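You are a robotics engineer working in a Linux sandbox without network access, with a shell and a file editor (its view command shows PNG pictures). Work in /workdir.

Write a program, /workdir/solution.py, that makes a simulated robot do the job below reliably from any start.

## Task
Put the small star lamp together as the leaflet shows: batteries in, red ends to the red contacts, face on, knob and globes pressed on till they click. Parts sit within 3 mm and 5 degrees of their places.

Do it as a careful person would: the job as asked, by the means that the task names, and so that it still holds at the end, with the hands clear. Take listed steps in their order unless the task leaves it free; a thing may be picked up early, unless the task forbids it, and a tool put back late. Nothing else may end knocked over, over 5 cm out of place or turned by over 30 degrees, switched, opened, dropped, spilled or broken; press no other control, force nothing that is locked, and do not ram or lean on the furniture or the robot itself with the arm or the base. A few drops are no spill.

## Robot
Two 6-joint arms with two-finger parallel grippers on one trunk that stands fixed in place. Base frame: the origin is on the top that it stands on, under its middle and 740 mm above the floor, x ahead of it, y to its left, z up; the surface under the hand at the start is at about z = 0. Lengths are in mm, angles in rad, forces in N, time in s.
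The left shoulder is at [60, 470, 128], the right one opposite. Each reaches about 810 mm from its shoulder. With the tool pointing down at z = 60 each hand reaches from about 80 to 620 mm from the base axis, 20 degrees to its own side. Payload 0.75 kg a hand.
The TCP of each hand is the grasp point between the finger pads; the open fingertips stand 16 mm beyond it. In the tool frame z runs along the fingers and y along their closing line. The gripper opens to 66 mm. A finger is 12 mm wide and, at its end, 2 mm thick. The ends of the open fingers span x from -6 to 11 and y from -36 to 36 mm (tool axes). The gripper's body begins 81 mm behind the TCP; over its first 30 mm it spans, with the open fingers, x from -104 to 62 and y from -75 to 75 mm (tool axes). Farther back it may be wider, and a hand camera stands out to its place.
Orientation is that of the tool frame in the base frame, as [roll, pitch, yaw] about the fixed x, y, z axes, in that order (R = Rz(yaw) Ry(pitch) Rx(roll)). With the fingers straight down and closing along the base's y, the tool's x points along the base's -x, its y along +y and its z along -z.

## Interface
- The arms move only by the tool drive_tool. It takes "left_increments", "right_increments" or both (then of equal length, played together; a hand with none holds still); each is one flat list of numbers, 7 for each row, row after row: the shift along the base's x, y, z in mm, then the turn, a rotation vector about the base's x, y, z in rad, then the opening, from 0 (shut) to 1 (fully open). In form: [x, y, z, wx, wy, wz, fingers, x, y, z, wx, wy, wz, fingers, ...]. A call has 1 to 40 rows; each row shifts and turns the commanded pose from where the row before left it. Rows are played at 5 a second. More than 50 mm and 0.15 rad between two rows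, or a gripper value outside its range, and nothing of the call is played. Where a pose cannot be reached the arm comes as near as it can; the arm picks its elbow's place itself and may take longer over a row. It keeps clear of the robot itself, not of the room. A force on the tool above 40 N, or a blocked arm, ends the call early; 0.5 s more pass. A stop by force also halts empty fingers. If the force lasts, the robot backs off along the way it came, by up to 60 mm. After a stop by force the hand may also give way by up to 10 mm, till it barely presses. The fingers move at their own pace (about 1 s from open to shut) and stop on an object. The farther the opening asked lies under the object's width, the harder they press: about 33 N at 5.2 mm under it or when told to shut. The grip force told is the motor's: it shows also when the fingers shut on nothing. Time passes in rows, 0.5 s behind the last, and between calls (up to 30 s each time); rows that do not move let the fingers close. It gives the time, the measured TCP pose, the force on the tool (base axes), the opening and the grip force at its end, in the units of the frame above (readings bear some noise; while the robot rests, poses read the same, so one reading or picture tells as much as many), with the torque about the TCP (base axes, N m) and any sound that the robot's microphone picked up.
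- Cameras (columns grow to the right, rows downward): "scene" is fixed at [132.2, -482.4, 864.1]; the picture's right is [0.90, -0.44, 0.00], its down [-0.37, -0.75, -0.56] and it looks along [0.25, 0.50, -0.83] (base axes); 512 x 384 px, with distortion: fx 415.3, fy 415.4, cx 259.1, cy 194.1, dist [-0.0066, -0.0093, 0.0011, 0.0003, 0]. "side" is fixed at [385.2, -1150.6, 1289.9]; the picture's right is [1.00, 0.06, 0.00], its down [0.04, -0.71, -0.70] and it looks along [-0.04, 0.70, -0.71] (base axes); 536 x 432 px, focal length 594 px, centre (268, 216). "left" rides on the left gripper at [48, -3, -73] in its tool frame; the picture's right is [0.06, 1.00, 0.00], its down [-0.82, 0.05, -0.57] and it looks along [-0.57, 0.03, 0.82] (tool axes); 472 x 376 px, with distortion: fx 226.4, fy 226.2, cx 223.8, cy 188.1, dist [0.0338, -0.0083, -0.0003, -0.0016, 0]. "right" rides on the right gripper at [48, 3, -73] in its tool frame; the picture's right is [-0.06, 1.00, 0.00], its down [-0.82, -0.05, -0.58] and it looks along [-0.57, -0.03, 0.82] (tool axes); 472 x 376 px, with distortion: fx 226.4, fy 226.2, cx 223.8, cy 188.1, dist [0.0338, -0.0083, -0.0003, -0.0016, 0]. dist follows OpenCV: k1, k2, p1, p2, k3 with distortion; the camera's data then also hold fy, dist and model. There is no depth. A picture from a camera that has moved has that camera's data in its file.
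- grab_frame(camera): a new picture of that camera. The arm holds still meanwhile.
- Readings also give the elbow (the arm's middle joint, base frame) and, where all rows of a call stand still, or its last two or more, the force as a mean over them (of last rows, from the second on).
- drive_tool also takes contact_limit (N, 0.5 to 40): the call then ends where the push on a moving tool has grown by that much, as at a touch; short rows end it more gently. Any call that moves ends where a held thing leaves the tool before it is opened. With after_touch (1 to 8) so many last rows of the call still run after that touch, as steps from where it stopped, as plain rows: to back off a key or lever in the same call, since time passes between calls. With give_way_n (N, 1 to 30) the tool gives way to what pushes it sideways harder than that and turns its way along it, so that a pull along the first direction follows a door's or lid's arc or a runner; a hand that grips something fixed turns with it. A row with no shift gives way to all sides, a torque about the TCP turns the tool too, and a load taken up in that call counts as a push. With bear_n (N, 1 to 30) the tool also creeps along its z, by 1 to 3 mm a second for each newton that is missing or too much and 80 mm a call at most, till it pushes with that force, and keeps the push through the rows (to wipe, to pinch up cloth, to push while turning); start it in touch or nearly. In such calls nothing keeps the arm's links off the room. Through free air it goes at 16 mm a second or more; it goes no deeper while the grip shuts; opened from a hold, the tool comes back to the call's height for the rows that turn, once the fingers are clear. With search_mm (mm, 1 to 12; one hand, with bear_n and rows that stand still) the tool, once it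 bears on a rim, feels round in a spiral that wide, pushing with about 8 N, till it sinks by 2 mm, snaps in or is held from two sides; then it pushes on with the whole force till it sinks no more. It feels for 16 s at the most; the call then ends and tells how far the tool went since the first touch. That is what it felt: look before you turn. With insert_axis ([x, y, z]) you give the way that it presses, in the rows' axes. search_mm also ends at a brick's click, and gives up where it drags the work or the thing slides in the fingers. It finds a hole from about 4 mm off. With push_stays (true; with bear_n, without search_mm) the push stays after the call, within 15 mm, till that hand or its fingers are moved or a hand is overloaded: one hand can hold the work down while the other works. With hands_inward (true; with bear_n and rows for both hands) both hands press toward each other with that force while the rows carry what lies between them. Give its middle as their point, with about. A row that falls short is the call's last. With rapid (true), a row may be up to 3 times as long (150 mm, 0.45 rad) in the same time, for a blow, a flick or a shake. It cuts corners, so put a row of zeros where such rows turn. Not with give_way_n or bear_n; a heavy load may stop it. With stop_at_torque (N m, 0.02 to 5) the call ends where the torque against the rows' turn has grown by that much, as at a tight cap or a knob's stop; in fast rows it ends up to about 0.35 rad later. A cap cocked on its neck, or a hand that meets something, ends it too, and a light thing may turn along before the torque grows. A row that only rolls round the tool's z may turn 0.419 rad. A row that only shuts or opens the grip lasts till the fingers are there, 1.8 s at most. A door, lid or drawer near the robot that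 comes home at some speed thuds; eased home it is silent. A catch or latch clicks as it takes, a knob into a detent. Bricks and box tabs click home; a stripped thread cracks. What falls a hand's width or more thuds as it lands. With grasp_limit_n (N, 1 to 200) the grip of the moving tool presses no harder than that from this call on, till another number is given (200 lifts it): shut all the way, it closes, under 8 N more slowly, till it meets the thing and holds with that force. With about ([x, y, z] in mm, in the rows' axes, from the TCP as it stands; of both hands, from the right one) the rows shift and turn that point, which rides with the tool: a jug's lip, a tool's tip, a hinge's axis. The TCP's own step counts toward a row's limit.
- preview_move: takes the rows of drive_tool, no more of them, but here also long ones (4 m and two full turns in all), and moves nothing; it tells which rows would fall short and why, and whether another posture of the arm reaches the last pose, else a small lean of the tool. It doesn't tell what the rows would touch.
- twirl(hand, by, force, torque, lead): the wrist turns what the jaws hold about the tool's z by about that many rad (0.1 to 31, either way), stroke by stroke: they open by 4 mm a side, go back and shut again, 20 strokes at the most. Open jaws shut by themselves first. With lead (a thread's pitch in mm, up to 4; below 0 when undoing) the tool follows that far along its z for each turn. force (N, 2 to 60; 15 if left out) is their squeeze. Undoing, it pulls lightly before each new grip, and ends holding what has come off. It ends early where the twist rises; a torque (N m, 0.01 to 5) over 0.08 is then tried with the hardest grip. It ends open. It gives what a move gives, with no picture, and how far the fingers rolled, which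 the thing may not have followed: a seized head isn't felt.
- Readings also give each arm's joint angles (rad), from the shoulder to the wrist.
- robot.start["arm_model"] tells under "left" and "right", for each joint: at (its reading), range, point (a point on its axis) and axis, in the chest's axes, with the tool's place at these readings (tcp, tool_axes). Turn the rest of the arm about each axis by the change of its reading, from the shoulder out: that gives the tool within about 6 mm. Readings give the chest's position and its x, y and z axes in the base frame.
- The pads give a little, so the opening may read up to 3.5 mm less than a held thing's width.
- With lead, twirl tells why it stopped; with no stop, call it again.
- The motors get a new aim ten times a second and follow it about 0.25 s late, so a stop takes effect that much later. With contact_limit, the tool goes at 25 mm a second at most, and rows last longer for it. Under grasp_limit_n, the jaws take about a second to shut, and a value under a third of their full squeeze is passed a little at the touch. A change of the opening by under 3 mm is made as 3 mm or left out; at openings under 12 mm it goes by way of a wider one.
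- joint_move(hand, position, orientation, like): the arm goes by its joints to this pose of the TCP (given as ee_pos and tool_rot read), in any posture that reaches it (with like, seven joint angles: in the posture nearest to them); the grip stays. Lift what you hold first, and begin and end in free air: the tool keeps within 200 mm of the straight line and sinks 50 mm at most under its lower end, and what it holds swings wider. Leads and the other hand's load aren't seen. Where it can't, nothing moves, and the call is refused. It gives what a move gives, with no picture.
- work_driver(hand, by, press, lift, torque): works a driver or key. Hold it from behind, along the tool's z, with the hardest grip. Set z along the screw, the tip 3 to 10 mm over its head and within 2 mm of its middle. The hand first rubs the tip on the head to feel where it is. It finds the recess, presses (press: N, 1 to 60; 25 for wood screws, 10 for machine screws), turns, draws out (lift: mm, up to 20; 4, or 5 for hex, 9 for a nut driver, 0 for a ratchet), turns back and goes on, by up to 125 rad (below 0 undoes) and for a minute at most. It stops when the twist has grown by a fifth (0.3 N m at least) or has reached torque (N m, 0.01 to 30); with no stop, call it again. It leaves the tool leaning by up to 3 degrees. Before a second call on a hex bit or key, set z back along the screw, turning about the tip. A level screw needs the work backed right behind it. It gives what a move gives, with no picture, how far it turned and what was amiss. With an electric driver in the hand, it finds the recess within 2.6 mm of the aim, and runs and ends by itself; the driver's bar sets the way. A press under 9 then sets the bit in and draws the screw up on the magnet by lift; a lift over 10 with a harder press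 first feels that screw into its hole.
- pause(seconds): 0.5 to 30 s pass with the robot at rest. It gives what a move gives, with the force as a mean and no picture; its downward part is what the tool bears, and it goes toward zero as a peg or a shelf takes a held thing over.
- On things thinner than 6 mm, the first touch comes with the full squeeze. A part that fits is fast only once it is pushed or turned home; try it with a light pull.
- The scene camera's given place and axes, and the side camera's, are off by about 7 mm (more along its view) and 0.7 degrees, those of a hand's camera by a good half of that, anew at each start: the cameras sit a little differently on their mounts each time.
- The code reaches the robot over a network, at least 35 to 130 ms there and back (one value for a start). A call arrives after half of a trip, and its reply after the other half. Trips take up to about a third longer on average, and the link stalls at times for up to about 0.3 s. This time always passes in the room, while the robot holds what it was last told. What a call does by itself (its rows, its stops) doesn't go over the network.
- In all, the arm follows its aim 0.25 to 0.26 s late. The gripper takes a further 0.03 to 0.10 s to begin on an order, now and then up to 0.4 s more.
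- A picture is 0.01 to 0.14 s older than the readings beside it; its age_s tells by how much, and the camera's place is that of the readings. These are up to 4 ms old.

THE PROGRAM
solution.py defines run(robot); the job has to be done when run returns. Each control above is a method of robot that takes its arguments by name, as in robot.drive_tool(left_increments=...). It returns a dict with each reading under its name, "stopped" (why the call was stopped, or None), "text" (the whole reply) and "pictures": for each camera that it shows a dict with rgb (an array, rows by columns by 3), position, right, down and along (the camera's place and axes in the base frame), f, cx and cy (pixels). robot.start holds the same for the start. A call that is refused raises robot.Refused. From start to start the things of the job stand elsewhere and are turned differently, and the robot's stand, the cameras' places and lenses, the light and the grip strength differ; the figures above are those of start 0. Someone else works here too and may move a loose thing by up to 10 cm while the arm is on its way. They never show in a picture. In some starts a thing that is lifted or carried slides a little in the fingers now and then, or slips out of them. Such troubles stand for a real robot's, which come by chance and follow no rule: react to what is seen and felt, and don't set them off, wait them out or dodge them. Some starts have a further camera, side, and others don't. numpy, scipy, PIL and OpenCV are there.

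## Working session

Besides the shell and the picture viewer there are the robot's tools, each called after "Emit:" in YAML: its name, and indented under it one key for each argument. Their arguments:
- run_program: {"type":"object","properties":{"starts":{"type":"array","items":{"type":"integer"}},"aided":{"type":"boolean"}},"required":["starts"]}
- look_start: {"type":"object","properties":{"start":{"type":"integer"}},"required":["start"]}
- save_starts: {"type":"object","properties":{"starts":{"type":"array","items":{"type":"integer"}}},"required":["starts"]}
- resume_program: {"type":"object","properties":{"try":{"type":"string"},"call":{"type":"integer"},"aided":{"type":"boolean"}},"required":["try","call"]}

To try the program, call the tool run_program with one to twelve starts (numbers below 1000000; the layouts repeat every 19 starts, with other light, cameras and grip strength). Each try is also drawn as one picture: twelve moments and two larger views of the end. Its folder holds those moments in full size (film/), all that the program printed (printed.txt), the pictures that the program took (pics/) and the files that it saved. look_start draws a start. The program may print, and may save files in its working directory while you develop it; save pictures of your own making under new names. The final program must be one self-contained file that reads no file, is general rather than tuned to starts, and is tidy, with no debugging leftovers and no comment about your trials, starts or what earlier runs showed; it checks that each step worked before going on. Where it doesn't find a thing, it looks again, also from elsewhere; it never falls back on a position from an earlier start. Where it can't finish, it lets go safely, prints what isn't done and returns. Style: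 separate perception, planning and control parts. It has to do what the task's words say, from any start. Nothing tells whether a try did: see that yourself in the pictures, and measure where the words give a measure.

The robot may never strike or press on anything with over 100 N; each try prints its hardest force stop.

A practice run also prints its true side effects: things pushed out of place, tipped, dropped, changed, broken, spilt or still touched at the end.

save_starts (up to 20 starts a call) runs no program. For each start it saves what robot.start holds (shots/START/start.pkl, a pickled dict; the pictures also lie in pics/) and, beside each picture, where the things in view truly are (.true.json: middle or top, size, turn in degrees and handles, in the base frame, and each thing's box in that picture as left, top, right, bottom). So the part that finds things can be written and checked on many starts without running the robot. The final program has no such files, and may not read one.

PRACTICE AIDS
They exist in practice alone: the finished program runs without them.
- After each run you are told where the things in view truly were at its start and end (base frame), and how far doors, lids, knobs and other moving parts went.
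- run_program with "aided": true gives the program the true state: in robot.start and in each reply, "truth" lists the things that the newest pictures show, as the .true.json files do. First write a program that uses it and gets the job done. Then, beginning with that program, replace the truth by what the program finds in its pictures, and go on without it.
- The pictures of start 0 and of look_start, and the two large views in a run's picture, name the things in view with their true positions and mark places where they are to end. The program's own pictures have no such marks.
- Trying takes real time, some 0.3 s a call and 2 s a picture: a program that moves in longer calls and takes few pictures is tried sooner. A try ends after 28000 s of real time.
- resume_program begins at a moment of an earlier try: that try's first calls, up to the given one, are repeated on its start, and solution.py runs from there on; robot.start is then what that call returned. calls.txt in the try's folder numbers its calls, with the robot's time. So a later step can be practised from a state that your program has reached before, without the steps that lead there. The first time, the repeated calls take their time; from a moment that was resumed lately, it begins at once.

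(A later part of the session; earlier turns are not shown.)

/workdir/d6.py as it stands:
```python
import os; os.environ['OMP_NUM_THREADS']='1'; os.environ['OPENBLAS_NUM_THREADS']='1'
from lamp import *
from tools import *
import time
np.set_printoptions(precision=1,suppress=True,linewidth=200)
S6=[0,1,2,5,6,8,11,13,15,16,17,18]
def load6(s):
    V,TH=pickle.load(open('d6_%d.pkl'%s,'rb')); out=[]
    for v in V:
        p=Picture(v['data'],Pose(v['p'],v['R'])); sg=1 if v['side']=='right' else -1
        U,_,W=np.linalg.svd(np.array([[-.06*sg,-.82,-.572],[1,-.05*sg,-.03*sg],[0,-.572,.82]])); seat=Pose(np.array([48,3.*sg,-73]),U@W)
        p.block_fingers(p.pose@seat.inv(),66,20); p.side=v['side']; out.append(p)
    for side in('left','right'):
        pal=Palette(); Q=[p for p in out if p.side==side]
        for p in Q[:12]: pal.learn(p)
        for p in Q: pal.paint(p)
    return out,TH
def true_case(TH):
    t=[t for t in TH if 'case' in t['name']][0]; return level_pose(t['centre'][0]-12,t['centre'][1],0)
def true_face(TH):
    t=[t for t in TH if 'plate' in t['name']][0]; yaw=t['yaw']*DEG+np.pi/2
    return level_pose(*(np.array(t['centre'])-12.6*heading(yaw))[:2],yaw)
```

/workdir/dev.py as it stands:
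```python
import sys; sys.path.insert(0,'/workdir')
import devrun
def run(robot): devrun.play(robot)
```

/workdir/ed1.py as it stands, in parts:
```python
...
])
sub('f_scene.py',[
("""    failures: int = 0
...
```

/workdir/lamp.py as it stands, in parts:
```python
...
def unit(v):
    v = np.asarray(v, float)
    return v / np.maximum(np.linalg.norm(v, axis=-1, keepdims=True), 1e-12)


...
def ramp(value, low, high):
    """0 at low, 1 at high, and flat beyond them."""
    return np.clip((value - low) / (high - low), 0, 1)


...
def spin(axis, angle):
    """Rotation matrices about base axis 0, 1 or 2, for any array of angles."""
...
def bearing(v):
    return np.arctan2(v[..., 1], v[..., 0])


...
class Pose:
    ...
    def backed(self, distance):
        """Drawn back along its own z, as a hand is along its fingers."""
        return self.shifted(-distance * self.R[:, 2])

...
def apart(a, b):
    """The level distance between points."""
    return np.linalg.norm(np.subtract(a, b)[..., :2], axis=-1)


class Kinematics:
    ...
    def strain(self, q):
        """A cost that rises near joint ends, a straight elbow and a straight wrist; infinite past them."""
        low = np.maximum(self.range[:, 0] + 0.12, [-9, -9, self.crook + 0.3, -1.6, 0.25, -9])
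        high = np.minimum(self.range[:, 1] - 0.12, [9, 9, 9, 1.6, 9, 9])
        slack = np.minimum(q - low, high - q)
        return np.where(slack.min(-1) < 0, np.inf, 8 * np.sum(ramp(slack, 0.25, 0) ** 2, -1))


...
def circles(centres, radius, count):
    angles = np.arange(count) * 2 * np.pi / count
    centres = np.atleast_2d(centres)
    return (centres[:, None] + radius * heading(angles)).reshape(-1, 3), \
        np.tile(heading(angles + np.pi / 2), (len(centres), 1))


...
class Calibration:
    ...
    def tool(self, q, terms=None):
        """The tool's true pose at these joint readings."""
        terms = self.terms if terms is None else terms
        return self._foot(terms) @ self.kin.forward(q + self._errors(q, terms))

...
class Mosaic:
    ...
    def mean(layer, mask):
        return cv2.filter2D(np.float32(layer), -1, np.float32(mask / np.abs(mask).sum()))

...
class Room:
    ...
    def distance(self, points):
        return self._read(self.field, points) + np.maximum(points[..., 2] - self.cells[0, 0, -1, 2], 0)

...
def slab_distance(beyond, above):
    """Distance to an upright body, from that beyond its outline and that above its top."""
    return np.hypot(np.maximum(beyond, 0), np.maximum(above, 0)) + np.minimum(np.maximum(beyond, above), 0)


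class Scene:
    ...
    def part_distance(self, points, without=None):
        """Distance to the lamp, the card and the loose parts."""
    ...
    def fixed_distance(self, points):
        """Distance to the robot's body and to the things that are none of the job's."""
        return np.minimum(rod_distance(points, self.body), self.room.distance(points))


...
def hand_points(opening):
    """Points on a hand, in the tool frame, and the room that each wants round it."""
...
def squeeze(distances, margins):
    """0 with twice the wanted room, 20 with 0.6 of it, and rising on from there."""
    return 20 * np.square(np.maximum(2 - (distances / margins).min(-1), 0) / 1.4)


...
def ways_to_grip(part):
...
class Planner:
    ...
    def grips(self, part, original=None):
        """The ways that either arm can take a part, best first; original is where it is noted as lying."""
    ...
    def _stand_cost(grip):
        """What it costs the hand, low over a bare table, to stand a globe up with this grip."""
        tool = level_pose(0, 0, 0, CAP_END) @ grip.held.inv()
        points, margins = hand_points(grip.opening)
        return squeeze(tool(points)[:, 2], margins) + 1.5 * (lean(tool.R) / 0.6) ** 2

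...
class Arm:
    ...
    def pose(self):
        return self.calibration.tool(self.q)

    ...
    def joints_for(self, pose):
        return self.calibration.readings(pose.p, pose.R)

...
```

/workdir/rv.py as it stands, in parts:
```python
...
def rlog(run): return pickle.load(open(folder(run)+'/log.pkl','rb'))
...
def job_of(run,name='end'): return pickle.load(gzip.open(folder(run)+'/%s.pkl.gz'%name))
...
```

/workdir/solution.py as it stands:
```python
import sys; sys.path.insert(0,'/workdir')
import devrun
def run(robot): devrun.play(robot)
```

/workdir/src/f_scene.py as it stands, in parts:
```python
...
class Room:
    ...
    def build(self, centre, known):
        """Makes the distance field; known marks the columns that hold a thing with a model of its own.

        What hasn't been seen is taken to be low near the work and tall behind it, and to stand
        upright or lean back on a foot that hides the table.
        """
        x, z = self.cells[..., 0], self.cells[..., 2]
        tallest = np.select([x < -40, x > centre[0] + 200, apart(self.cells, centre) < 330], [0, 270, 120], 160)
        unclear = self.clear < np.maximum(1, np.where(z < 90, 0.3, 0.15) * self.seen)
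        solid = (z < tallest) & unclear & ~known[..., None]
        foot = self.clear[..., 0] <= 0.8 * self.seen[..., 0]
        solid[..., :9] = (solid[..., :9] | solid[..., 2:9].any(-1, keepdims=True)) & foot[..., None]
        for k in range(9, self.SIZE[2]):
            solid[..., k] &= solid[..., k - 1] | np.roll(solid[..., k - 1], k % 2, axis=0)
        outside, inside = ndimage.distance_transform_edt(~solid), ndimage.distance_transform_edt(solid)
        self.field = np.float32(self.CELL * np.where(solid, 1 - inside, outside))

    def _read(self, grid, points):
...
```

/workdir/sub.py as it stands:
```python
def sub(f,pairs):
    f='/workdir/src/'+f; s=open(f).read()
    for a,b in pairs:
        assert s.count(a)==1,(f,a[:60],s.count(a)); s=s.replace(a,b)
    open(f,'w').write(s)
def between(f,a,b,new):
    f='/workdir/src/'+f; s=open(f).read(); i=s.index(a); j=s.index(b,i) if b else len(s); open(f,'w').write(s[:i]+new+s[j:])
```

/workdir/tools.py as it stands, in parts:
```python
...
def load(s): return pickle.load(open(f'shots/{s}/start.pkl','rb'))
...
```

```bash
cd /workdir && cat > x1.py <<'E'
import sys
from rv import *
np.set_printoptions(precision=1,suppress=True,linewidth=200)
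run='032_start121'
job=job_of(run)
tins=np.array([[388,-385],[308,-385],[228,-385]])
arm=job.arms[0]
last=None
def dist(tool,w):
    pts,m=hand_points(w); P=tool(pts)
    d=np.array([slab_distance(np.linalg.norm(P[:,:2]-t,axis=1)-24,P[:,2]-85) for t in tins])
    k=np.unravel_index(d.argmin(),d.shape)
    return d.min(),k[0],pts[k[1]],job.scene.room.distance(P[k[1]][None])
for n,name,kw,r in rlog(run)['log']:
    if 'time_s' in r and 'right_ee_pos' in r:
        arm.reply=r
        q=arm.q
        if last is not None and 'right_increments' in kw and name=='drive_tool':
            ds=[dist(arm.calibration.tool(last+(q-last)*s),arm.width)+(s,) for s in np.linspace(0,1,12)]
            d=min(ds,key=lambda d:d[0])
            if d[0]<35: print(n,d,arm.pose.p,arm.force)
        last=q
E
python3 x1.py; ls runs/032_start121/film
```

```text
147 (np.float64(28.123847965823515), np.int64(2), array([ 62.,  20., -68.]), array([28.]), np.float64(1.0)) [ 216.8 -291.2   21.2] [-0.   0.   2.1]
148 (np.float64(27.30218751881033), np.int64(2), array([ 62.,  20., -68.]), array([27.1]), np.float64(1.0)) [ 215.6 -291.9   21.4] [ 1.4  3.1 -1.9]
149 (np.float64(26.762479319299743), np.int64(2), array([ 62.,  20., -68.]), array([26.5]), np.float64(1.0)) [ 215.7 -292.    21.2] [ 1.1  3.3 -0.3]
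151 (np.float64(26.762479319299743), np.int64(2), array([ 62.,  20., -68.]), array([26.5]), np.float64(0.0)) [ 216.2 -293.8   66. ] [-0.1  1.3 -3.8]
407 (np.float64(27.841808065220288), np.int64(1), array([  9. , -20.1,  16.4]), array([28.1]), np.float64(1.0)) [ 312.7 -319.1  119.4] [2.7 2.6 0.4]
409 (np.float64(6.587305515332813), np.int64(1), array([  0.6, -36.1, -23.6]), array([8.8]), np.float64(1.0)) [ 324.3 -320.7   65.5] [0.4 0.3 1.7]
411 (np.float64(1.4541037642087482), np.int64(1), array([ -1.1, -44.1, -43.6]), array([6.3]), np.float64(0.9090909090909092)) [ 331.  -317.9   41.6] [0.1 1.  1.8]
413 (np.float64(1.1138229267138762), np.int64(1), array([ 21. , -44.1, -43.6]), array([8.3]), np.float64(1.0)) [ 334.9 -318.2   25.7] [0.7 0.2 2.2]
414 (np.float64(0.5482154879249315), np.int64(1), array([ 21. , -44.1, -43.6]), array([6.6]), np.float64(1.0)) [ 336.7 -318.8   25.5] [-3.6 -1.3  0.2]
415 (np.float64(0.5482154879249315), np.int64(1), array([ 21. , -44.1, -43.6]), array([6.6]), np.float64(0.0)) [ 334.9 -318.1   28.4] [ 3.6  2.2 -1.8]
416 (np.float64(0.7344912476475223), np.int64(1), array([ 21. , -44.1, -43.6]), array([8.]), np.float64(1.0)) [ 334.7 -318.9   24.7] [-3.3 -1.5  0.5]
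417 (np.float64(0.7344912476475223), np.int64(1), array([ 21. , -44.1, -43.6]), array([8.]), np.float64(0.0)) [ 336.  -318.7   26.9] [-0.4  0.4 -3.6]
418 (np.float64(-0.0984454232122296), np.int64(1), array([ 21. , -44.1, -43.6]), array([6.8]), np.float64(1.0)) [ 335.6 -319.5   26.4] [ 4.2  2.  -1.4]
419 (np.float64(4.077681549211359), np.int64(1), array([ 21. , -39.7, -43.6]), array([9.7]), np.float64(0.0)) [ 335.1 -319.2   26.3] [ 2.6  1.6 -0.3]
421 (np.float64(4.40925577563555), np.int64(1), array([ 21. , -39.7, -43.6]), array([10.1]), np.float64(0.0)) [ 335.1 -319.2   69.8] [-0.2  0.5 -3.6]
422 (np.float64(11.761065747438561), np.int64(1), array([ 17. , -31.7, -23.6]), array([11.8]), np.float64(0.0)) [ 337.9 -278.   237.6] [-3.9 -3.2 -2.9]
00_0s.png
01_42s.png
02_74s.png
03_120s.png
04_177s.png
05_251s.png
06_355s.png
07_443s.png
08_611s.png
09_842s.png
10_937s.png
11_1090s.png
```

```bash
cd /workdir && cat > x2.py <<'E'
import sys
from rv import *
np.set_printoptions(precision=1,suppress=True,linewidth=200)
run='032_start121'
job=job_of(run,'survey2')
part=[p for p in job.scene.parts if apart(p.pose.p,[335,-319,0])<15][0]
print(part.pose.p,part.pose.R[:,2],part.score)
G=job.planner.grips(part)
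for g in G[:12]:
    print(g.arm.side,round(g.cost,1),g.opening,g.tool.R[:,2].round(2)*100,np.degrees(bearing(g.tool.R[:,1])).round(),job.planner._stand_cost(g).round(1))
arm=job.arms[0]
for w in ways_to_grip(part):
    if w.tool.R[1,2]<-0.15 and abs(w.tool.R[0,2])<0.3:
        q=arm.joints_for(w.tool); pts,m=hand_points(w.opening); P=w.tool(pts)
        sc=job.scene
        fd=sc.fixed_distance(P); k=(fd/(m+1)).argmin()
        print(w.opening,w.tool.R[:,2]*100,np.degrees(bearing(w.tool.R[:,1])).round(),'strain',arm.kin.strain(q).round(1),'table',squeeze(P[:,2],m).round(1),'parts',squeeze(sc.part_distance(P,part),m).round(1),'fixed',squeeze(fd,m+1).round(1),pts[k],P[k],fd[k].round(1))
E
python3 x2.py
```

```text
[ 335.3 -319.3   13.9] [-1.   0.1  0.2] 0.5646407628111852
right 23.3 35 [ 24.  -3. -97.] 84.0 196.4
right 23.4 35 [-10. -27. -96.] -110.0 205.8
right 24.0 35 [ -3. -29. -96.] -96.0 143.6
right 24.7 35 [-10. -27. -96.] 70.0 576.7
right 27.8 35 [-20. -31. -93.] 98.0 667.6
right 28.4 35 [  4. -29. -96.] -82.0 114.3
right 29.6 42 [ 24.  -3. -97.] 84.0 200.5
right 29.7 35 [ 35. -41. -84.] 70.0 125.6
right 29.9 42 [ 44. -16. -88.] 70.0 75.5
right 30.8 35 [ 13. -35. -93.] 70.0 323.8
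right 31.1 42 [   0.    0. -100.] -110.0 151.6
right 31.2 35 [-43. -32. -84.] 98.0 1010.8
42 [ 16.8 -24.2 -95.6] -110.0 strain 0.0 table 3.1 parts 0.0 fixed 31.0 [ 35.  75. -81.] [ 323.3 -375.8  121.8] 4.0
42 [ -6.1 -16.3 -98.5] -110.0 strain 0.0 table 0.0 parts 0.0 fixed 39.6 [  0.  75. -81.] [ 311.8 -372.5  116.9] 0.5
42 [ 22.2 -19.4 -95.6] -96.0 strain 0.0 table 3.1 parts 0.0 fixed 30.4 [ 35.  75. -81.] [ 337.4 -377.1  121.8] 4.3
42 [ -1.9 -17.3 -98.5] -96.0 strain 0.0 table 0.0 parts 0.0 fixed 34.7 [  0.  75. -81.] [ 325.4 -376.6  116.9] 2.4
42 [  2.3 -17.2 -98.5] -82.0 strain 0.0 table 0.0 parts 0.0 fixed 37.1 [  0.  75. -81.] [ 339.5 -377.3  116.9] 1.5
42 [-21.8 -19.9 -95.6] -82.0 strain 0.0 table 3.8 parts 0.0 fixed 32.8 [-35.  75. -81.] [ 327.7 -377.7  123.4] 3.3
42 [ -6.1 -16.3 -98.5] 70.0 strain 0.0 table 0.0 parts 0.0 fixed 38.6 [-70. -55. -81.] [ 390.9 -380.8  113.5] 0.9
42 [ 16.8 -24.2 -95.6] 70.0 strain 0.0 table 3.8 parts 0.0 fixed 35.4 [-35. -75. -81.] [ 329.8 -377.9  123.4] 2.2
42 [ -1.9 -17.3 -98.5] 84.0 strain 0.0 table 0.0 parts 0.0 fixed 34.9 [  0. -75. -81.] [ 332.3 -377.3  116.9] 2.4
42 [ 22.2 -19.4 -95.6] 84.0 strain 0.0 table 3.8 parts 0.0 fixed 40.7 [  0. -75. -81.] [ 310.2 -375.2  115.1] 0.0
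42 [-21.8 -19.9 -95.6] 98.0 strain 0.0 table 3.1 parts 0.0 fixed 31.6 [ 35. -75. -81.] [ 334.5 -377.1  121.8] 3.8
42 [  2.3 -17.2 -98.5] 98.0 strain 0.0 table 0.0 parts 0.0 fixed 34.4 [ 35. -75. -81.] [ 311.8 -381.   116.9] 2.5
35 [ 12.8 -35.  -92.8] -110.0 strain 0.0 table 4.2 parts 0.0 fixed 22.7 [-104.   40.  -81.] [ 209.7 -293.4   86.9] 7.9
35 [-10.2 -27.4 -95.6] -110.0 strain 0.0 table 0.2 parts 0.0 fixed 18.7 [  0.  75. -81.] [ 316.5 -359.9  124.7] 10.1
35 [ 20.9 -30.9 -92.8] -96.0 strain 0.0 table 4.2 parts 0.0 fixed 26.6 [-104.   20.  -81.] [ 209.3 -305.6   81.1] 6.0
35 [ -3.3 -29.1 -95.6] -96.0 strain 0.0 table 0.2 parts 0.0 fixed 19.3 [ 35.  75. -81.] [ 361.7 -367.1  124.7] 9.8
35 [-27.2 -25.5 -92.8] -96.0 strain 0.0 table 5.0 parts 0.0 fixed 31.6 [ 35.  75. -81.] [ 382.7 -372.5  114.7] 3.8
35 [ 27.7 -24.9 -92.8] -82.0 strain 0.0 table 4.2 parts 0.0 fixed 35.7 [  0.  75. -81.] [ 315.7 -368.   121.2] 2.0
35 [  3.9 -29.  -95.6] -82.0 strain 0.0 table 0.2 parts 0.0 fixed 23.6 [  0.  75. -81.] [ 337.7 -364.   124.7] 7.5
35 [-20.2 -31.3 -92.8] -82.0 strain 0.0 table 5.0 parts 0.0 fixed 22.6 [-35.  75. -81.] [ 326.2 -363.6  130.9] 8.0
35 [-10.2 -27.4 -95.6] 70.0 strain 0.0 table 0.2 parts 0.0 fixed 20.0 [  0. -75. -81.] [ 323.1 -362.3  124.7] 9.4
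35 [ 12.8 -35.  -92.8] 70.0 strain 0.0 table 5.0 parts 0.0 fixed 21.1 [-35. -75. -81.] [ 334.4 -364.5  130.9] 8.8
35 [-27.2 -25.5 -92.8] 84.0 strain 0.0 table 4.2 parts 0.0 fixed 29.0 [-35. -75. -81.] [ 389.4 -373.8  113.1] 4.9
35 [ -3.3 -29.1 -95.6] 84.0 strain 0.0 table 0.2 parts 0.0 fixed 32.6 [-35. -75. -81.] [ 368.6 -367.9  124.7] 3.3
35 [ 20.9 -30.9 -92.8] 84.0 strain 0.0 table 5.0 parts 0.0 fixed 22.7 [  0. -75. -81.] [ 311.3 -362.   122.8] 8.0
35 [-20.2 -31.3 -92.8] 98.0 strain 0.0 table 4.2 parts 0.0 fixed 18.9 [ 35. -75. -81.] [ 333.  -363.2  129.3] 10.0
35 [  3.9 -29.  -95.6] 98.0 strain 0.0 table 0.2 parts 0.0 fixed 34.9 [ 35. -75. -81.] [ 310.  -367.7  124.7] 2.3
35 [ 27.7 -24.9 -92.8] 98.0 strain 0.0 table 5.0 parts 0.0 fixed 28.1 [  0. -75. -81.] [ 322.4 -366.6  122.8] 5.3
```

```bash
cd /workdir && cat > x3.py <<'E'
import sys,json
from rv import *
np.set_printoptions(precision=0,suppress=True,linewidth=200)
def truth(l):
    out={}
    for f in sorted(glob.glob('/workdir/shots/%d/pics/*.true.json'%l)):
        d=json.load(open(f)); L=d if isinstance(d,list) else d.get('things',d)
        for t in L: out[t['name']]=t
    return out
for f in sorted(glob.glob('runs/0[23][0-9]_start*/survey1.pkl.gz')):
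    run=f.split('/')[1]
    if int(run[:3])<25: continue
    s=int(run.split('start')[1]); T=truth(s%19)
    job=pickle.load(gzip.open(f))
    parts=[p.pose.p for p in job.scene.parts]
    out=[]
    for n,t in T.items():
        if 'centre' in t and t['size'][2]>35 and not any(k in n for k in ('globe','case','lamp','face','batter')):
            c=np.array(t['centre']); d=min(apart(c,p) for p in parts)
            if d<t['size'][0]/2+110 and t['size'][0]==t['size'][1]:
                ring=np.vstack([circles(np.array([c[0],c[1],z]),t['size'][0]/2,24)[0] for z in (25,45,65,t['size'][2]-3) if z<t['size'][2]])
                v=job.scene.room.distance(ring)
                out.append('%s(%d away) max%.0f mean%.0f'%(n[:10],d-t['size'][0]/2,v.max(),v.mean()))
            elif d<max(t['size'][:2])/2+110: out.append('[%s %s d%d]'%(n,t['size'],d))
    costs=[float(l.split(' c')[1].split()[0]) for l in open('runs/'+run+'/trace.txt') if ' MOVE ' in l]
    print(run,'L%d'%(s%19),'maxgrip %.0f'%max(costs),'; '.join(out))
E
python3 x3.py
```

```text
025_start47 L9 maxgrip 14 poppy seed(44 away) max1 mean-3; cinnamon t(80 away) max2 mean-1; cloves tin(67 away) max6 mean-0; thyme tin(86 away) max6 mean-3
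025_start48 L10 maxgrip 8 poppy seed(90 away) max2 mean-3; cinnamon t(99 away) max9 mean1; cloves tin(57 away) max8 mean-0
025_start49 L11 maxgrip 9 poppy seed(61 away) max7 mean-1; cinnamon t(37 away) max11 mean2; cloves tin(53 away) max9 mean0
025_start50 L12 maxgrip 9 cinnamon t(36 away) max12 mean2; cloves tin(79 away) max12 mean-0; poppy seed(56 away) max10 mean-1
025_start51 L13 maxgrip 19 cinnamon t(64 away) max9 mean1; cloves tin(89 away) max9 mean-0; poppy seed(100 away) max1 mean-5; [leaflet [420.0, 193.0, 265.0] d278]
025_start52 L14 maxgrip 8 cinnamon t(57 away) max6 mean-1; poppy seed(85 away) max2 mean-3; cloves tin(61 away) max8 mean-1
025_start65 L8 maxgrip 13 poppy seed(49 away) max1 mean-2; thyme tin(99 away) max6 mean-2
027_start101 L6 maxgrip 13 poppy seed(106 away) max2 mean-2; cinnamon t(77 away) max6 mean-1
027_start102 L7 maxgrip 12 poppy seed(60 away) max-1 mean-5; cinnamon t(47 away) max6 mean0; cloves tin(63 away) max6 mean-2
027_start103 L8 maxgrip 14 poppy seed(49 away) max2 mean-5; thyme tin(99 away) max2 mean-4
027_start104 L9 maxgrip 8 poppy seed(43 away) max2 mean-3; cinnamon t(79 away) max6 mean1; cloves tin(68 away) max6 mean0; thyme tin(85 away) max2 mean-3
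027_start105 L10 maxgrip 6 poppy seed(91 away) max1 mean-2; cinnamon t(99 away) max9 mean2; cloves tin(57 away) max9 mean2
027_start106 L11 maxgrip 12 poppy seed(61 away) max9 mean-2; cinnamon t(38 away) max9 mean0; cloves tin(54 away) max9 mean1
027_start107 L12 maxgrip 23 cinnamon t(36 away) max9 mean-1; cloves tin(80 away) max9 mean0; poppy seed(55 away) max10 mean-1
029_start110 L15 maxgrip 7 cinnamon t(72 away) max7 mean-3; poppy seed(107 away) max11 mean-3; cloves tin(66 away) max-1 mean-6
029_start111 L16 maxgrip 9 cinnamon t(65 away) max10 mean2; poppy seed(96 away) max6 mean-1; cloves tin(71 away) max11 mean1
031_start115 L1 maxgrip 8 cinnamon t(84 away) max7 mean-0; cloves tin(72 away) max6 mean1; poppy seed(90 away) max2 mean-3; [leaflet [420.0, 193.0, 265.0] d286]
031_start116 L2 maxgrip 4 poppy seed(101 away) max2 mean-4; cinnamon t(62 away) max8 mean0
031_start117 L3 maxgrip 10 cinnamon t(44 away) max6 mean0; cloves tin(84 away) max6 mean-0; poppy seed(78 away) max2 mean-2
031_start118 L4 maxgrip 9 cinnamon t(48 away) max7 mean-2; poppy seed(73 away) max1 mean-4; cloves tin(93 away) max6 mean-2
031_start123 L9 maxgrip 10 poppy seed(43 away) max1 mean-5; cinnamon t(79 away) max7 mean0; cloves tin(68 away) max9 mean1; thyme tin(85 away) max2 mean-3
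031_start129 L15 maxgrip 3 cinnamon t(72 away) max9 mean1; poppy seed(107 away) max11 mean-1; cloves tin(66 away) max8 mean0
031_start130 L16 maxgrip 9 cinnamon t(65 away) max10 mean1; poppy seed(96 away) max6 mean-2; cloves tin(71 away) max11 mean-1
032_start119 L5 maxgrip 6 poppy seed(68 away) max1 mean-3; cinnamon t(66 away) max7 mean0; cloves tin(80 away) max12 mean3; thyme tin(109 away) max6 mean-2
032_start120 L6 maxgrip 19 poppy seed(105 away) max2 mean-4; cinnamon t(77 away) max6 mean1
032_start121 L7 maxgrip 23 poppy seed(60 away) max2 mean-1; cinnamon t(47 away) max6 mean0; cloves tin(63 away) max9 mean-0
032_start122 L8 maxgrip 5 poppy seed(49 away) max1 mean-3; thyme tin(99 away) max2 mean-2
032_start124 L10 maxgrip 10 poppy seed(91 away) max2 mean-3; cinnamon t(98 away) max9 mean-1; cloves tin(57 away) max10 mean0
032_start125 L11 maxgrip 11 poppy seed(61 away) max7 mean-2; cinnamon t(38 away) max9 mean1; cloves tin(53 away) max9 mean0
032_start135 L2 maxgrip 9 poppy seed(101 away) max2 mean-2; cinnamon t(61 away) max6 mean1
```

```bash
cd /workdir && cat > x4.py <<'E'
import sys,json
from rv import *
np.set_printoptions(precision=0,suppress=True,linewidth=200)
def truth(l):
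    out={}
    for f in sorted(glob.glob('/workdir/shots/%d/pics/*.true.json'%l)):
        d=json.load(open(f)); L=d if isinstance(d,list) else d.get('things',d)
        for t in L: out[t['name']]=t
    return out
zs=(8,15,25,35,45,55,65,75,83,95,105)
R={}
for f in sorted(glob.glob('runs/0[23][0-9]_start*/survey1.pkl.gz')):
    run=f.split('/')[1]
    if int(run[:3])<25: continue
    s=int(run.split('start')[1]); T=truth(s%19)
    job=pickle.load(gzip.open(f))
    for n,t in T.items():
        if n.endswith('tin'):
            c=np.array(t['centre'])
            near=[p.pose.p for p in job.scene.parts if apart(c,p.pose.p)<125]
            for p in near:
                u=unit((p-c)*[1,1,0])
                pts=np.array([[c*[1,1,0]+spin(2,a)@u*(24+15)+z*Z for a in (-0.5,0,0.5)] for z in zs])
                R.setdefault(n,[]).append(job.scene.room.distance(pts).max(1)-15)
for n,v in R.items():
    v=np.array(v); print(n,len(v)); print(' med',np.median(v,0)); print(' p90',np.percentile(v,90,axis=0)); print(' max',v.max(0))
E
python3 x4.py
```

```text
poppy seeds tin 29
 med [1. 1. 1. 1. 1. 1. 1. 1. 1. 2. 8.]
 p90 [ 6.  6.  6.  6.  6.  6.  6.  6.  6.  6. 11.]
 max [ 8.  8.  8.  8.  8.  8.  8.  8.  8.  8. 11.]
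cinnamon tin 44
 med [3. 3. 3. 3. 3. 3. 3. 3. 3. 5. 9.]
 p90 [ 9.  9.  9.  9.  9.  9.  9.  9.  9.  9. 13.]
 max [10. 10. 10. 10. 10. 10. 10. 10. 10. 12. 16.]
cloves tin 36
 med [6. 6. 6. 6. 6. 6. 6. 6. 6. 6. 9.]
 p90 [ 9.  9.  9.  9.  9.  9.  9.  9.  9.  9. 12.]
 max [11. 11. 11. 11. 11. 11. 11. 11.  9. 10. 12.]
thyme tin 6
 med [-1. -1. -1. -1. -1. -1. -1. -1. -1.  2.  9.]
 p90 [ 2.  2.  2.  2.  2.  2.  2.  2.  2.  4. 10.]
 max [ 5.  5.  5.  5.  5.  5.  5.  5.  5.  6. 10.]
```

```bash
cd /workdir && cat > x5.py <<'E'
import sys,json
from rv import *
np.set_printoptions(precision=0,suppress=True,linewidth=200)
def truth(l):
    out={}
    for f in sorted(glob.glob('/workdir/shots/%d/pics/*.true.json'%l)):
        d=json.load(open(f)); L=d if isinstance(d,list) else d.get('things',d)
        for t in L: out[t['name']]=t
    return out
files=[f for f in sorted(glob.glob('runs/0[23][0-9]_start*/survey1.pkl.gz')) if int(f[5:8])>=25]
for f in files[int(sys.argv[1])::2]:
    run=f.split('/')[1]
    s=int(run.split('start')[1]); T=truth(s%19)
    job=pickle.load(gzip.open(f))
    tins=np.array([t['centre'][:2] for n,t in T.items() if n.endswith('tin')])
    def clear(g):
        pts,m=hand_points(g.opening)
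        P=np.vstack([g.tool.backed(b)(pts) for b in (0,15,30,50,70)])
        return min(slab_distance(np.linalg.norm(P[:,:2]-t,axis=1)-24,P[:,2]-85).min() for t in tins)
    room=job.scene.room; base=room.field.copy(); z=room.cells[...,2]
    out=[]
    for p in job.scene.parts:
        if np.linalg.norm(tins-p.pose.p[:2],axis=1).min()<110:
            row=[]
            for k in (0,6):
                room.field=np.float32(base-k*ramp(z,10,30)*(z<90))
                G=job.planner.grips(p)
                able=sorted((g for g in G if job.planner._stand_cost(g)<25),key=lambda g:g.cost+job.planner._stand_cost(g))[:2] if p.lying else []
                row.append('%.0f/%.0f'%(G[0].cost,min(clear(g) for g in G[:2]))+(' s%.0f/%.0f'%(able[0].cost,min(clear(g) for g in able)) if able else '') if G else 'NONE')
            out.append(p.kind[0]+' '+' > '.join(row))
    print(run,'L%d'%(s%19),' | '.join(out),flush=True)
E
(python3 x5.py 0 > o1.txt & python3 x5.py 1 > o2.txt; wait); sort o1.txt o2.txt
```

```text
025_start47 L9 g 0/35 > 0/35 | g 0/34 > 0/34 | g 6/20 > 13/24
025_start48 L10 b 1/25 > 1/25
025_start49 L11 b 2/28 > 2/28 | g 8/25 s9/13 > 8/25 s10/13
025_start50 L12 g 2/24 > 2/24 | g 1/23 s1/23 > 1/23 s1/23 | g 0/25 s3/29 > 0/25 s3/29
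025_start51 L13 g 5/37 s10/23 > 5/37 s8/23
025_start52 L14 g 1/36 s1/36 > 1/36 s1/36 | b 1/32 > 1/32 | k 0/29 > 0/38
025_start65 L8 g 9/19 > 18/25
027_start101 L6 g 4/38 s6/32 > 4/38 s6/32
027_start102 L7 g 12/18 s37/-3 > 14/18 s38/10 | b 4/28 > 4/28
027_start103 L8 g 5/21 > 7/21
027_start104 L9 g 0/38 > 0/38 | g 7/20 > 10/22 | g 0/36 > 0/36
027_start105 L10 b 0/26 > 0/26
027_start106 L11 g 5/26 s12/10 > 5/26 s12/14 | b 1/29 > 1/29
027_start107 L12 g 1/26 > 1/26 | g 0/27 s4/16 > 0/27 s4/16 | g 1/23 s1/23 > 1/23 s1/23
029_start110 L15 g 0/35 > 0/35 | g 0/32 > 0/32
029_start111 L16 g 0/33 > 0/33 | b 2/35 > 2/35
031_start115 L1 g 0/34 > 3/34 | g 0/39 s8/19 > 0/39 s14/19
031_start116 L2 g 2/24 > 2/24 | g 0/28 > 0/28
031_start117 L3 g 3/34 s3/34 > 3/34 s3/34
031_start118 L4 g 9/29 > 9/29
031_start123 L9 g 0/43 > 0/43 | g 6/21 > 13/19 | g 0/35 > 0/35
031_start129 L15 g 0/31 > 0/31 | g 0/36 > 0/36
031_start130 L16 g 0/41 > 0/41 | b 2/47 > 2/47
032_start119 L5 g 1/27 s24/5 > 1/27 s24/17 | k 3/28 > 3/28
032_start120 L6 g 4/39 s6/33 > 4/39 s6/33
032_start121 L7 g 11/19 s36/-0 > 13/19 s43/15 | b 4/28 > 4/28
032_start122 L8 g 4/18 > 11/21
032_start124 L10 b 0/25 > 0/25
032_start125 L11 g 5/25 s8/13 > 5/25 s11/13 | b 1/28 > 1/28
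032_start135 L2 g 2/23 > 2/23 | g 0/39 > 0/39
```

```bash
cd /workdir && python3 - <<'E'
from sub import *
sub('f_scene.py',[("""        self.field = np.float32(self.CELL * np.where(solid, 1 - inside, outside))
""","""        bulge = 0.6 * ramp(z, 10, 30) * (z < 90)        # a thing's side lies beyond the cells that it fills
        self.field = np.float32(self.CELL * (np.where(solid, 1 - inside, outside) - bulge))
""")])
E
python3 build.py && cat build.py && awk 'length>120' src/*.py; cp -r src src_bak_033; cp dev.py solution.py
```

```text
import glob,sys
src=''.join(open(f).read() for f in sorted(glob.glob('/workdir/src/[a-z]_*.py')))
open('/workdir/lamp.py','w').write(src)
if len(sys.argv)>1 and sys.argv[1]=='final': open('/workdir/solution.py','w').write(src)
```

Emit:
run_program:
  starts: [140,141,145,159,164,183,136]

```text
start 140: the program ran to its end; ended at 965 s after 644 calls; force stops 0; side effects: none; picture: runs/033_start140/film.png
truly, at the start (base frame, mm): star face plate middle [262.0, 252.0, 10.0], turned -60.0 degrees; battery middle [221.0, -297.0, 7.0], turned -140.0 degrees; battery middle [493.0, -217.0, 7.0], turned -28.0 degrees; lamp globe middle [241.0, -227.0, 13.0], turned -152.0 degrees; lamp globe middle [339.0, -319.0, 13.0], turned -94.0 degrees; lamp globe middle [87.0, -170.0, 13.0], turned -31.0 degrees; lamp globe middle [6.0, -269.0, 13.0], turned -166.0 degrees; lamp globe middle [120.0, -233.0, 13.0], turned -17.0 degrees; lamp globe middle [323.0, -185.0, 13.0], turned -70.0 degrees; dimmer knob middle [509.0, -294.0, 7.0], turned 157.0 degrees; pepper mill barrel middle [358.0, 540.0, 46.0], turned 90.0 degrees; poppy seeds tin middle [388.0, -385.0, 43.0], turned -107.0 degrees; thyme tin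 middle [388.0, -465.0, 43.0], turned -73.0 degrees; cinnamon tin middle [308.0, -385.0, 43.0], turned -124.0 degrees; mace tin middle [308.0, -465.0, 43.0], turned -90.0 degrees; salt mill head middle [323.0, 455.0, 20.0], turned 90.0 degrees
truly, at the end (base frame, mm): star face plate middle [311.0, -37.0, 40.0], turned -88.0 degrees; battery middle [277.0, -38.0, 17.0], turned -88.0 degrees; battery middle [319.0, -37.0, 17.0], turned -89.0 degrees; lamp globe middle [319.0, 35.0, 68.0], turned -133.0 degrees; lamp globe middle [374.0, -35.0, 68.0], turned -69.0 degrees; lamp globe middle [298.0, -38.0, 68.0], turned 107.0 degrees; lamp globe middle [235.0, 5.0, 68.0], turned 75.0 degrees; lamp globe middle [324.0, -109.0, 68.0], turned 34.0 degrees; lamp globe middle [238.0, -84.0, 68.0], turned 110.0 degrees; dimmer knob middle [255.0, -39.0, 45.0], turned -126.0 degrees; mace tin middle [308.0, -465.0, 43.0], turned -90.0 degrees; cinnamon tin middle [308.0, -385.0, 43.0], turned -124.0 degrees; thyme tin middle [388.0, -465.0, 43.0], turned -73.0 degrees; poppy seeds tin middle [388.0, -385.0, 43.0], turned -107.0 degrees; salt mill head middle [323.0, 455.0, 20.0], turned 90.0 degrees; paprika tin middle [228.0, -465.0, 43.0], turned -107.0 degrees
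417 a globe doesn't lie as it did
644 the lamp is together
calls 644 pics 157 cpu 113 real 881 MB 416

start 141: the program ran to its end; ended at 942 s after 611 calls; force stops 0; side effects: none; picture: runs/033_start141/film.png
truly, at the start (base frame, mm): star face plate middle [202.0, 265.0, 10.0], turned -9.0 degrees; battery middle [522.0, -311.0, 7.0], turned 61.0 degrees; battery middle [365.0, -253.0, 11.0], turned 75.0 degrees; lamp globe middle [113.0, -193.0, 13.0], turned 73.0 degrees; lamp globe middle [288.0, -224.0, 13.0], turned 34.0 degrees; lamp globe middle [38.0, -274.0, 13.0], turned -49.0 degrees; lamp globe middle [212.0, -256.0, 13.0], turned 89.0 degrees; lamp globe middle [161.0, -261.0, 13.0], turned -28.0 degrees; lamp globe middle [460.0, -360.0, 13.0], turned 12.0 degrees; dimmer knob middle [386.0, -198.0, 7.0], turned 113.0 degrees; pepper mill barrel middle [358.0, 540.0, 46.0], turned 90.0 degrees; salt mill head middle [323.0, 455.0, 20.0], turned 90.0 degrees; knurled top nut middle [283.0, 545.0, 9.0], turned 90.0 degrees; mill spindle middle [373.0, 675.0, 79.0], turned -90.0 degrees; drive plate middle [218.0, 475.0, 6.0], turned 90.0 degrees; salt grinding ring middle [218.0, 550.0, 7.0], turned 90.0 degrees
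truly, at the end (base frame, mm): star face plate middle [315.0, -34.0, 40.0], turned -91.0 degrees; battery middle [281.0, -34.0, 17.0], turned -91.0 degrees; battery middle [323.0, -34.0, 17.0], turned -90.0 degrees; lamp globe middle [302.0, -34.0, 68.0], turned 60.0 degrees; lamp globe middle [240.0, -78.0, 68.0], turned 74.0 degrees; lamp globe middle [325.0, -106.0, 68.0], turned 14.0 degrees; lamp globe middle [241.0, 11.0, 68.0], turned 121.0 degrees; lamp globe middle [378.0, -35.0, 68.0], turned 31.0 degrees; lamp globe middle [326.0, 38.0, 68.0], turned 73.0 degrees; dimmer knob middle [259.0, -33.0, 45.0], turned 113.0 degrees; mace tin middle [308.0, -465.0, 43.0], turned -90.0 degrees; cinnamon tin middle [308.0, -385.0, 43.0], turned -124.0 degrees; thyme tin middle [388.0, -465.0, 43.0], turned -73.0 degrees; poppy seeds tin middle [388.0, -385.0, 43.0], turned -107.0 degrees; salt mill head middle [323.0, 455.0, 20.0], turned 90.0 degrees; pepper mill barrel middle [358.0, 540.0, 46.0], turned 90.0 degrees
611 the lamp is together
calls 611 pics 152 cpu 106 real 865 MB 414

start 145: the program ran to its end; ended at 933 s after 615 calls; force stops 0; side effects: none; picture: runs/033_start145/film.png
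truly, at the start (base frame, mm): star face plate middle [234.0, 239.0, 10.0], turned -71.0 degrees; battery middle [561.0, -269.0, 7.0], turned 148.0 degrees; battery middle [113.0, -230.0, 7.0], turned 127.0 degrees; lamp globe middle [85.0, -337.0, 13.0], turned -180.0 degrees; lamp globe middle [184.0, -271.0, 13.0], turned 44.0 degrees; lamp globe middle [316.0, -320.0, 13.0], turned -173.0 degrees; lamp globe middle [247.0, -278.0, 13.0], turned 115.0 degrees; lamp globe middle [200.0, -193.0, 13.0], turned -95.0 degrees; lamp globe middle [461.0, -336.0, 13.0], turned -55.0 degrees; dimmer knob middle [346.0, -216.0, 7.0], turned 106.0 degrees; thyme tin middle [388.0, -465.0, 43.0], turned -73.0 degrees; pepper mill barrel middle [358.0, 540.0, 46.0], turned 90.0 degrees; mace tin middle [308.0, -465.0, 43.0], turned -90.0 degrees; poppy seeds tin middle [388.0, -385.0, 43.0], turned -107.0 degrees; cinnamon tin middle [308.0, -385.0, 43.0], turned -124.0 degrees; salt mill head middle [323.0, 455.0, 20.0], turned 90.0 degrees
truly, at the end (base frame, mm): star face plate middle [315.0, -36.0, 40.0], turned -90.0 degrees; battery middle [323.0, -35.0, 17.0], turned -89.0 degrees; battery middle [281.0, -35.0, 17.0], turned -90.0 degrees; lamp globe middle [378.0, -35.0, 68.0], turned 107.0 degrees; lamp globe middle [240.0, -80.0, 68.0], turned -32.0 degrees; lamp globe middle [325.0, -108.0, 68.0], turned 63.0 degrees; lamp globe middle [302.0, -35.0, 68.0], turned -135.0 degrees; lamp globe middle [241.0, 10.0, 68.0], turned 74.0 degrees; lamp globe middle [326.0, 37.0, 68.0], turned -44.0 degrees; dimmer knob middle [259.0, -35.0, 45.0], turned 136.0 degrees; cinnamon tin middle [308.0, -385.0, 43.0], turned -124.0 degrees; mace tin middle [308.0, -465.0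, 43.0], turned -90.0 degrees; poppy seeds tin middle [388.0, -385.0, 43.0], turned -107.0 degrees; thyme tin middle [388.0, -465.0, 43.0], turned -73.0 degrees; salt mill head middle [323.0, 455.0, 20.0], turned 90.0 degrees; pepper mill barrel middle [358.0, 540.0, 46.0], turned 90.0 degrees
615 the lamp is together
calls 615 pics 147 cpu 104 real 821 MB 415

start 159: the program ran to its end; ended at 905 s after 598 calls; force stops 0; side effects: none; picture: runs/033_start159/film.png
truly, at the start (base frame, mm): star face plate middle [262.0, 252.0, 10.0], turned -60.0 degrees; battery middle [221.0, -297.0, 7.0], turned -140.0 degrees; battery middle [493.0, -217.0, 7.0], turned -28.0 degrees; lamp globe middle [241.0, -227.0, 13.0], turned -152.0 degrees; lamp globe middle [339.0, -319.0, 13.0], turned -94.0 degrees; lamp globe middle [87.0, -170.0, 13.0], turned -31.0 degrees; lamp globe middle [6.0, -269.0, 13.0], turned -166.0 degrees; lamp globe middle [120.0, -233.0, 13.0], turned -17.0 degrees; lamp globe middle [323.0, -185.0, 13.0], turned -70.0 degrees; dimmer knob middle [509.0, -294.0, 7.0], turned 157.0 degrees; pepper mill barrel middle [358.0, 540.0, 46.0], turned 90.0 degrees; salt mill head middle [323.0, 455.0, 20.0], turned 90.0 degrees; knurled top nut middle [283.0, 545.0, 9.0], turned 90.0 degrees; mill spindle middle [373.0, 675.0, 79.0], turned -90.0 degrees; drive plate middle [218.0, 475.0, 6.0], turned 90.0 degrees; salt grinding ring middle [218.0, 550.0, 7.0], turned 90.0 degrees
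truly, at the end (base frame, mm): star face plate middle [315.0, -32.0, 40.0], turned -90.0 degrees; battery middle [323.0, -33.0, 17.0], turned -90.0 degrees; battery middle [281.0, -33.0, 17.0], turned -90.0 degrees; lamp globe middle [326.0, -105.0, 68.0], turned 107.0 degrees; lamp globe middle [241.0, -78.0, 68.0], turned 61.0 degrees; lamp globe middle [302.0, -33.0, 68.0], turned -165.0 degrees; lamp globe middle [240.0, 11.0, 68.0], turned 75.0 degrees; lamp globe middle [325.0, 39.0, 68.0], turned -43.0 degrees; lamp globe middle [378.0, -33.0, 68.0], turned -164.0 degrees; dimmer knob middle [259.0, -33.0, 45.0], turned -141.0 degrees; mace tin middle [308.0, -465.0, 43.0], turned -90.0 degrees; cinnamon tin middle [308.0, -385.0, 43.0], turned -124.0 degrees; thyme tin middle [388.0, -465.0, 43.0], turned -73.0 degrees; poppy seeds tin middle [388.0, -385.0, 43.0], turned -107.0 degrees; salt mill head middle [323.0, 455.0, 20.0], turned 90.0 degrees; pepper mill barrel middle [358.0, 540.0, 46.0], turned 90.0 degrees
598 the lamp is together
calls 598 pics 147 cpu 103 real 803 MB 413

start 164: the program ran to its end; ended at 991 s after 626 calls; force stops 0; side effects: none; picture: runs/033_start164/film.png
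truly, at the start (base frame, mm): star face plate middle [234.0, 239.0, 10.0], turned -71.0 degrees; battery middle [562.0, -269.0, 7.0], turned 148.0 degrees; battery middle [113.0, -230.0, 7.0], turned 127.0 degrees; lamp globe middle [85.0, -337.0, 13.0], turned -180.0 degrees; lamp globe middle [184.0, -271.0, 13.0], turned 44.0 degrees; lamp globe middle [317.0, -320.0, 13.0], turned -173.0 degrees; lamp globe middle [247.0, -277.0, 13.0], turned 115.0 degrees; lamp globe middle [200.0, -192.0, 13.0], turned -95.0 degrees; lamp globe middle [461.0, -336.0, 13.0], turned -55.0 degrees; dimmer knob middle [346.0, -216.0, 7.0], turned 106.0 degrees; cinnamon tin middle [308.0, -385.0, 43.0], turned -124.0 degrees; pepper mill barrel middle [358.0, 540.0, 46.0], turned 90.0 degrees; cloves tin middle [228.0, -385.0, 43.0], turned -56.0 degrees; mace tin middle [308.0, -465.0, 43.0], turned -90.0 degrees; paprika tin middle [228.0, -465.0, 43.0], turned -107.0 degrees; poppy seeds tin middle [388.0, -385.0, 43.0], turned -107.0 degrees
truly, at the end (base frame, mm): star face plate middle [314.0, -38.0, 40.0], turned -89.0 degrees; battery middle [322.0, -38.0, 17.0], turned -88.0 degrees; battery middle [280.0, -38.0, 17.0], turned -89.0 degrees; lamp globe middle [377.0, -37.0, 68.0], turned 107.0 degrees; lamp globe middle [324.0, 34.0, 68.0], turned 149.0 degrees; lamp globe middle [325.0, -110.0, 68.0], turned 63.0 degrees; lamp globe middle [301.0, -38.0, 68.0], turned 92.0 degrees; lamp globe middle [239.0, 6.0, 68.0], turned 75.0 degrees; lamp globe middle [240.0, -83.0, 68.0], turned 73.0 degrees; dimmer knob middle [258.0, -38.0, 45.0], turned 136.0 degrees; cinnamon tin middle [308.0, -385.0, 43.0], turned -124.0 degrees; mace tin middle [308.0, -465.0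, 43.0], turned -90.0 degrees; poppy seeds tin middle [388.0, -385.0, 43.0], turned -107.0 degrees; thyme tin middle [388.0, -465.0, 43.0], turned -73.0 degrees; salt mill head middle [323.0, 455.0, 20.0], turned 90.0 degrees; pepper mill barrel middle [358.0, 540.0, 46.0], turned 90.0 degrees
626 the lamp is together
calls 626 pics 147 cpu 107 real 841 MB 418

start 183: the program ran to its end; ended at 943 s after 618 calls; force stops 0; side effects: none; picture: runs/033_start183/film.png
truly, at the start (base frame, mm): star face plate middle [234.0, 239.0, 10.0], turned -71.0 degrees; battery middle [561.0, -269.0, 7.0], turned 148.0 degrees; battery middle [113.0, -230.0, 7.0], turned 127.0 degrees; lamp globe middle [85.0, -337.0, 13.0], turned -180.0 degrees; lamp globe middle [184.0, -271.0, 13.0], turned 44.0 degrees; lamp globe middle [316.0, -320.0, 13.0], turned -173.0 degrees; lamp globe middle [247.0, -278.0, 13.0], turned 115.0 degrees; lamp globe middle [200.0, -193.0, 13.0], turned -95.0 degrees; lamp globe middle [461.0, -336.0, 13.0], turned -55.0 degrees; dimmer knob middle [346.0, -216.0, 7.0], turned 106.0 degrees; cinnamon tin middle [308.0, -385.0, 43.0], turned -124.0 degrees; pepper mill barrel middle [358.0, 540.0, 46.0], turned 90.0 degrees; mace tin middle [308.0, -465.0, 43.0], turned -90.0 degrees; poppy seeds tin middle [388.0, -385.0, 43.0], turned -107.0 degrees; cloves tin middle [228.0, -385.0, 43.0], turned -56.0 degrees; thyme tin middle [388.0, -465.0, 43.0], turned -73.0 degrees
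truly, at the end (base frame, mm): star face plate middle [315.0, -36.0, 40.0], turned -89.0 degrees; battery middle [323.0, -36.0, 17.0], turned -89.0 degrees; battery middle [281.0, -36.0, 17.0], turned -91.0 degrees; lamp globe middle [378.0, -35.0, 68.0], turned 109.0 degrees; lamp globe middle [241.0, -81.0, 68.0], turned 90.0 degrees; lamp globe middle [326.0, -108.0, 68.0], turned 65.0 degrees; lamp globe middle [302.0, -36.0, 68.0], turned 92.0 degrees; lamp globe middle [240.0, 8.0, 68.0], turned 75.0 degrees; lamp globe middle [325.0, 37.0, 68.0], turned -1.0 degrees; dimmer knob middle [259.0, -36.0, 45.0], turned 140.0 degrees; mace tin middle [308.0, -465.0, 43.0], turned -90.0 degrees; cinnamon tin middle [308.0, -385.0, 43.0], turned -124.0 degrees; thyme tin middle [388.0, -465.0, 43.0], turned -73.0 degrees; poppy seeds tin middle [388.0, -385.0, 43.0], turned -107.0 degrees; salt mill head middle [323.0, 455.0, 20.0], turned 90.0 degrees; pepper mill barrel middle [358.0, 540.0, 46.0], turned 90.0 degrees
618 the lamp is together
calls 618 pics 147 cpu 105 real 841 MB 416

start 136: the program ran to its end; ended at 1000 s after 647 calls; force stops 0; side effects: none; picture: runs/033_start136/film.png
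truly, at the start (base frame, mm): star face plate middle [377.0, 347.0, 10.0], turned 92.0 degrees; battery middle [521.0, -112.0, 7.0], turned -48.0 degrees; battery middle [241.0, -149.0, 7.0], turned -33.0 degrees; lamp globe middle [95.0, -84.0, 13.0], turned 153.0 degrees; lamp globe middle [116.0, -155.0, 13.0], turned -123.0 degrees; lamp globe middle [315.0, -105.0, 13.0], turned 74.0 degrees; lamp globe middle [116.0, -241.0, 13.0], turned 162.0 degrees; lamp globe middle [312.0, -217.0, 13.0], turned 134.0 degrees; lamp globe middle [519.0, -186.0, 13.0], turned 24.0 degrees; dimmer knob middle [335.0, -152.0, 7.0], turned -5.0 degrees; star lamp case middle [315.0, 70.0, 29.0], turned -90.0 degrees; cinnamon tin middle [308.0, -285.0, 43.0], turned -124.0 degrees; cloves tin middle [228.0, -285.0, 43.0], turned -56.0 degrees; poppy seeds tin middle [388.0, -285.0, 43.0], turned -107.0 degrees; mace tin middle [308.0, -365.0, 43.0], turned -90.0 degrees; paprika tin middle [228.0, -365.0, 43.0], turned -107.0 degrees
truly, at the end (base frame, mm): star face plate middle [316.0, 71.0, 40.0], turned -90.0 degrees; battery middle [325.0, 71.0, 17.0], turned -90.0 degrees; battery middle [283.0, 70.0, 17.0], turned -91.0 degrees; lamp globe middle [327.0, 143.0, 68.0], turned -119.0 degrees; lamp globe middle [242.0, 115.0, 68.0], turned 75.0 degrees; lamp globe middle [242.0, 25.0, 68.0], turned 105.0 degrees; lamp globe middle [328.0, -2.0, 68.0], turned 74.0 degrees; lamp globe middle [304.0, 70.0, 68.0], turned 163.0 degrees; lamp globe middle [380.0, 71.0, 68.0], turned -122.0 degrees; dimmer knob middle [261.0, 70.0, 45.0], turned 9.0 degrees; mace tin middle [308.0, -365.0, 43.0], turned -90.0 degrees; thyme tin middle [388.0, -365.0, 43.0], turned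 -73.0 degrees; paprika tin middle [228.0, -365.0, 43.0], turned -107.0 degrees; short divider middle [395.0, -514.0, 27.0], turned -90.0 degrees; salt mill head middle [323.0, 555.0, 20.0], turned 90.0 degrees; cinnamon tin middle [308.0, -285.0, 43.0], turned -124.0 degrees
647 the lamp is together
calls 647 pics 157 cpu 108 real 846 MB 416
```

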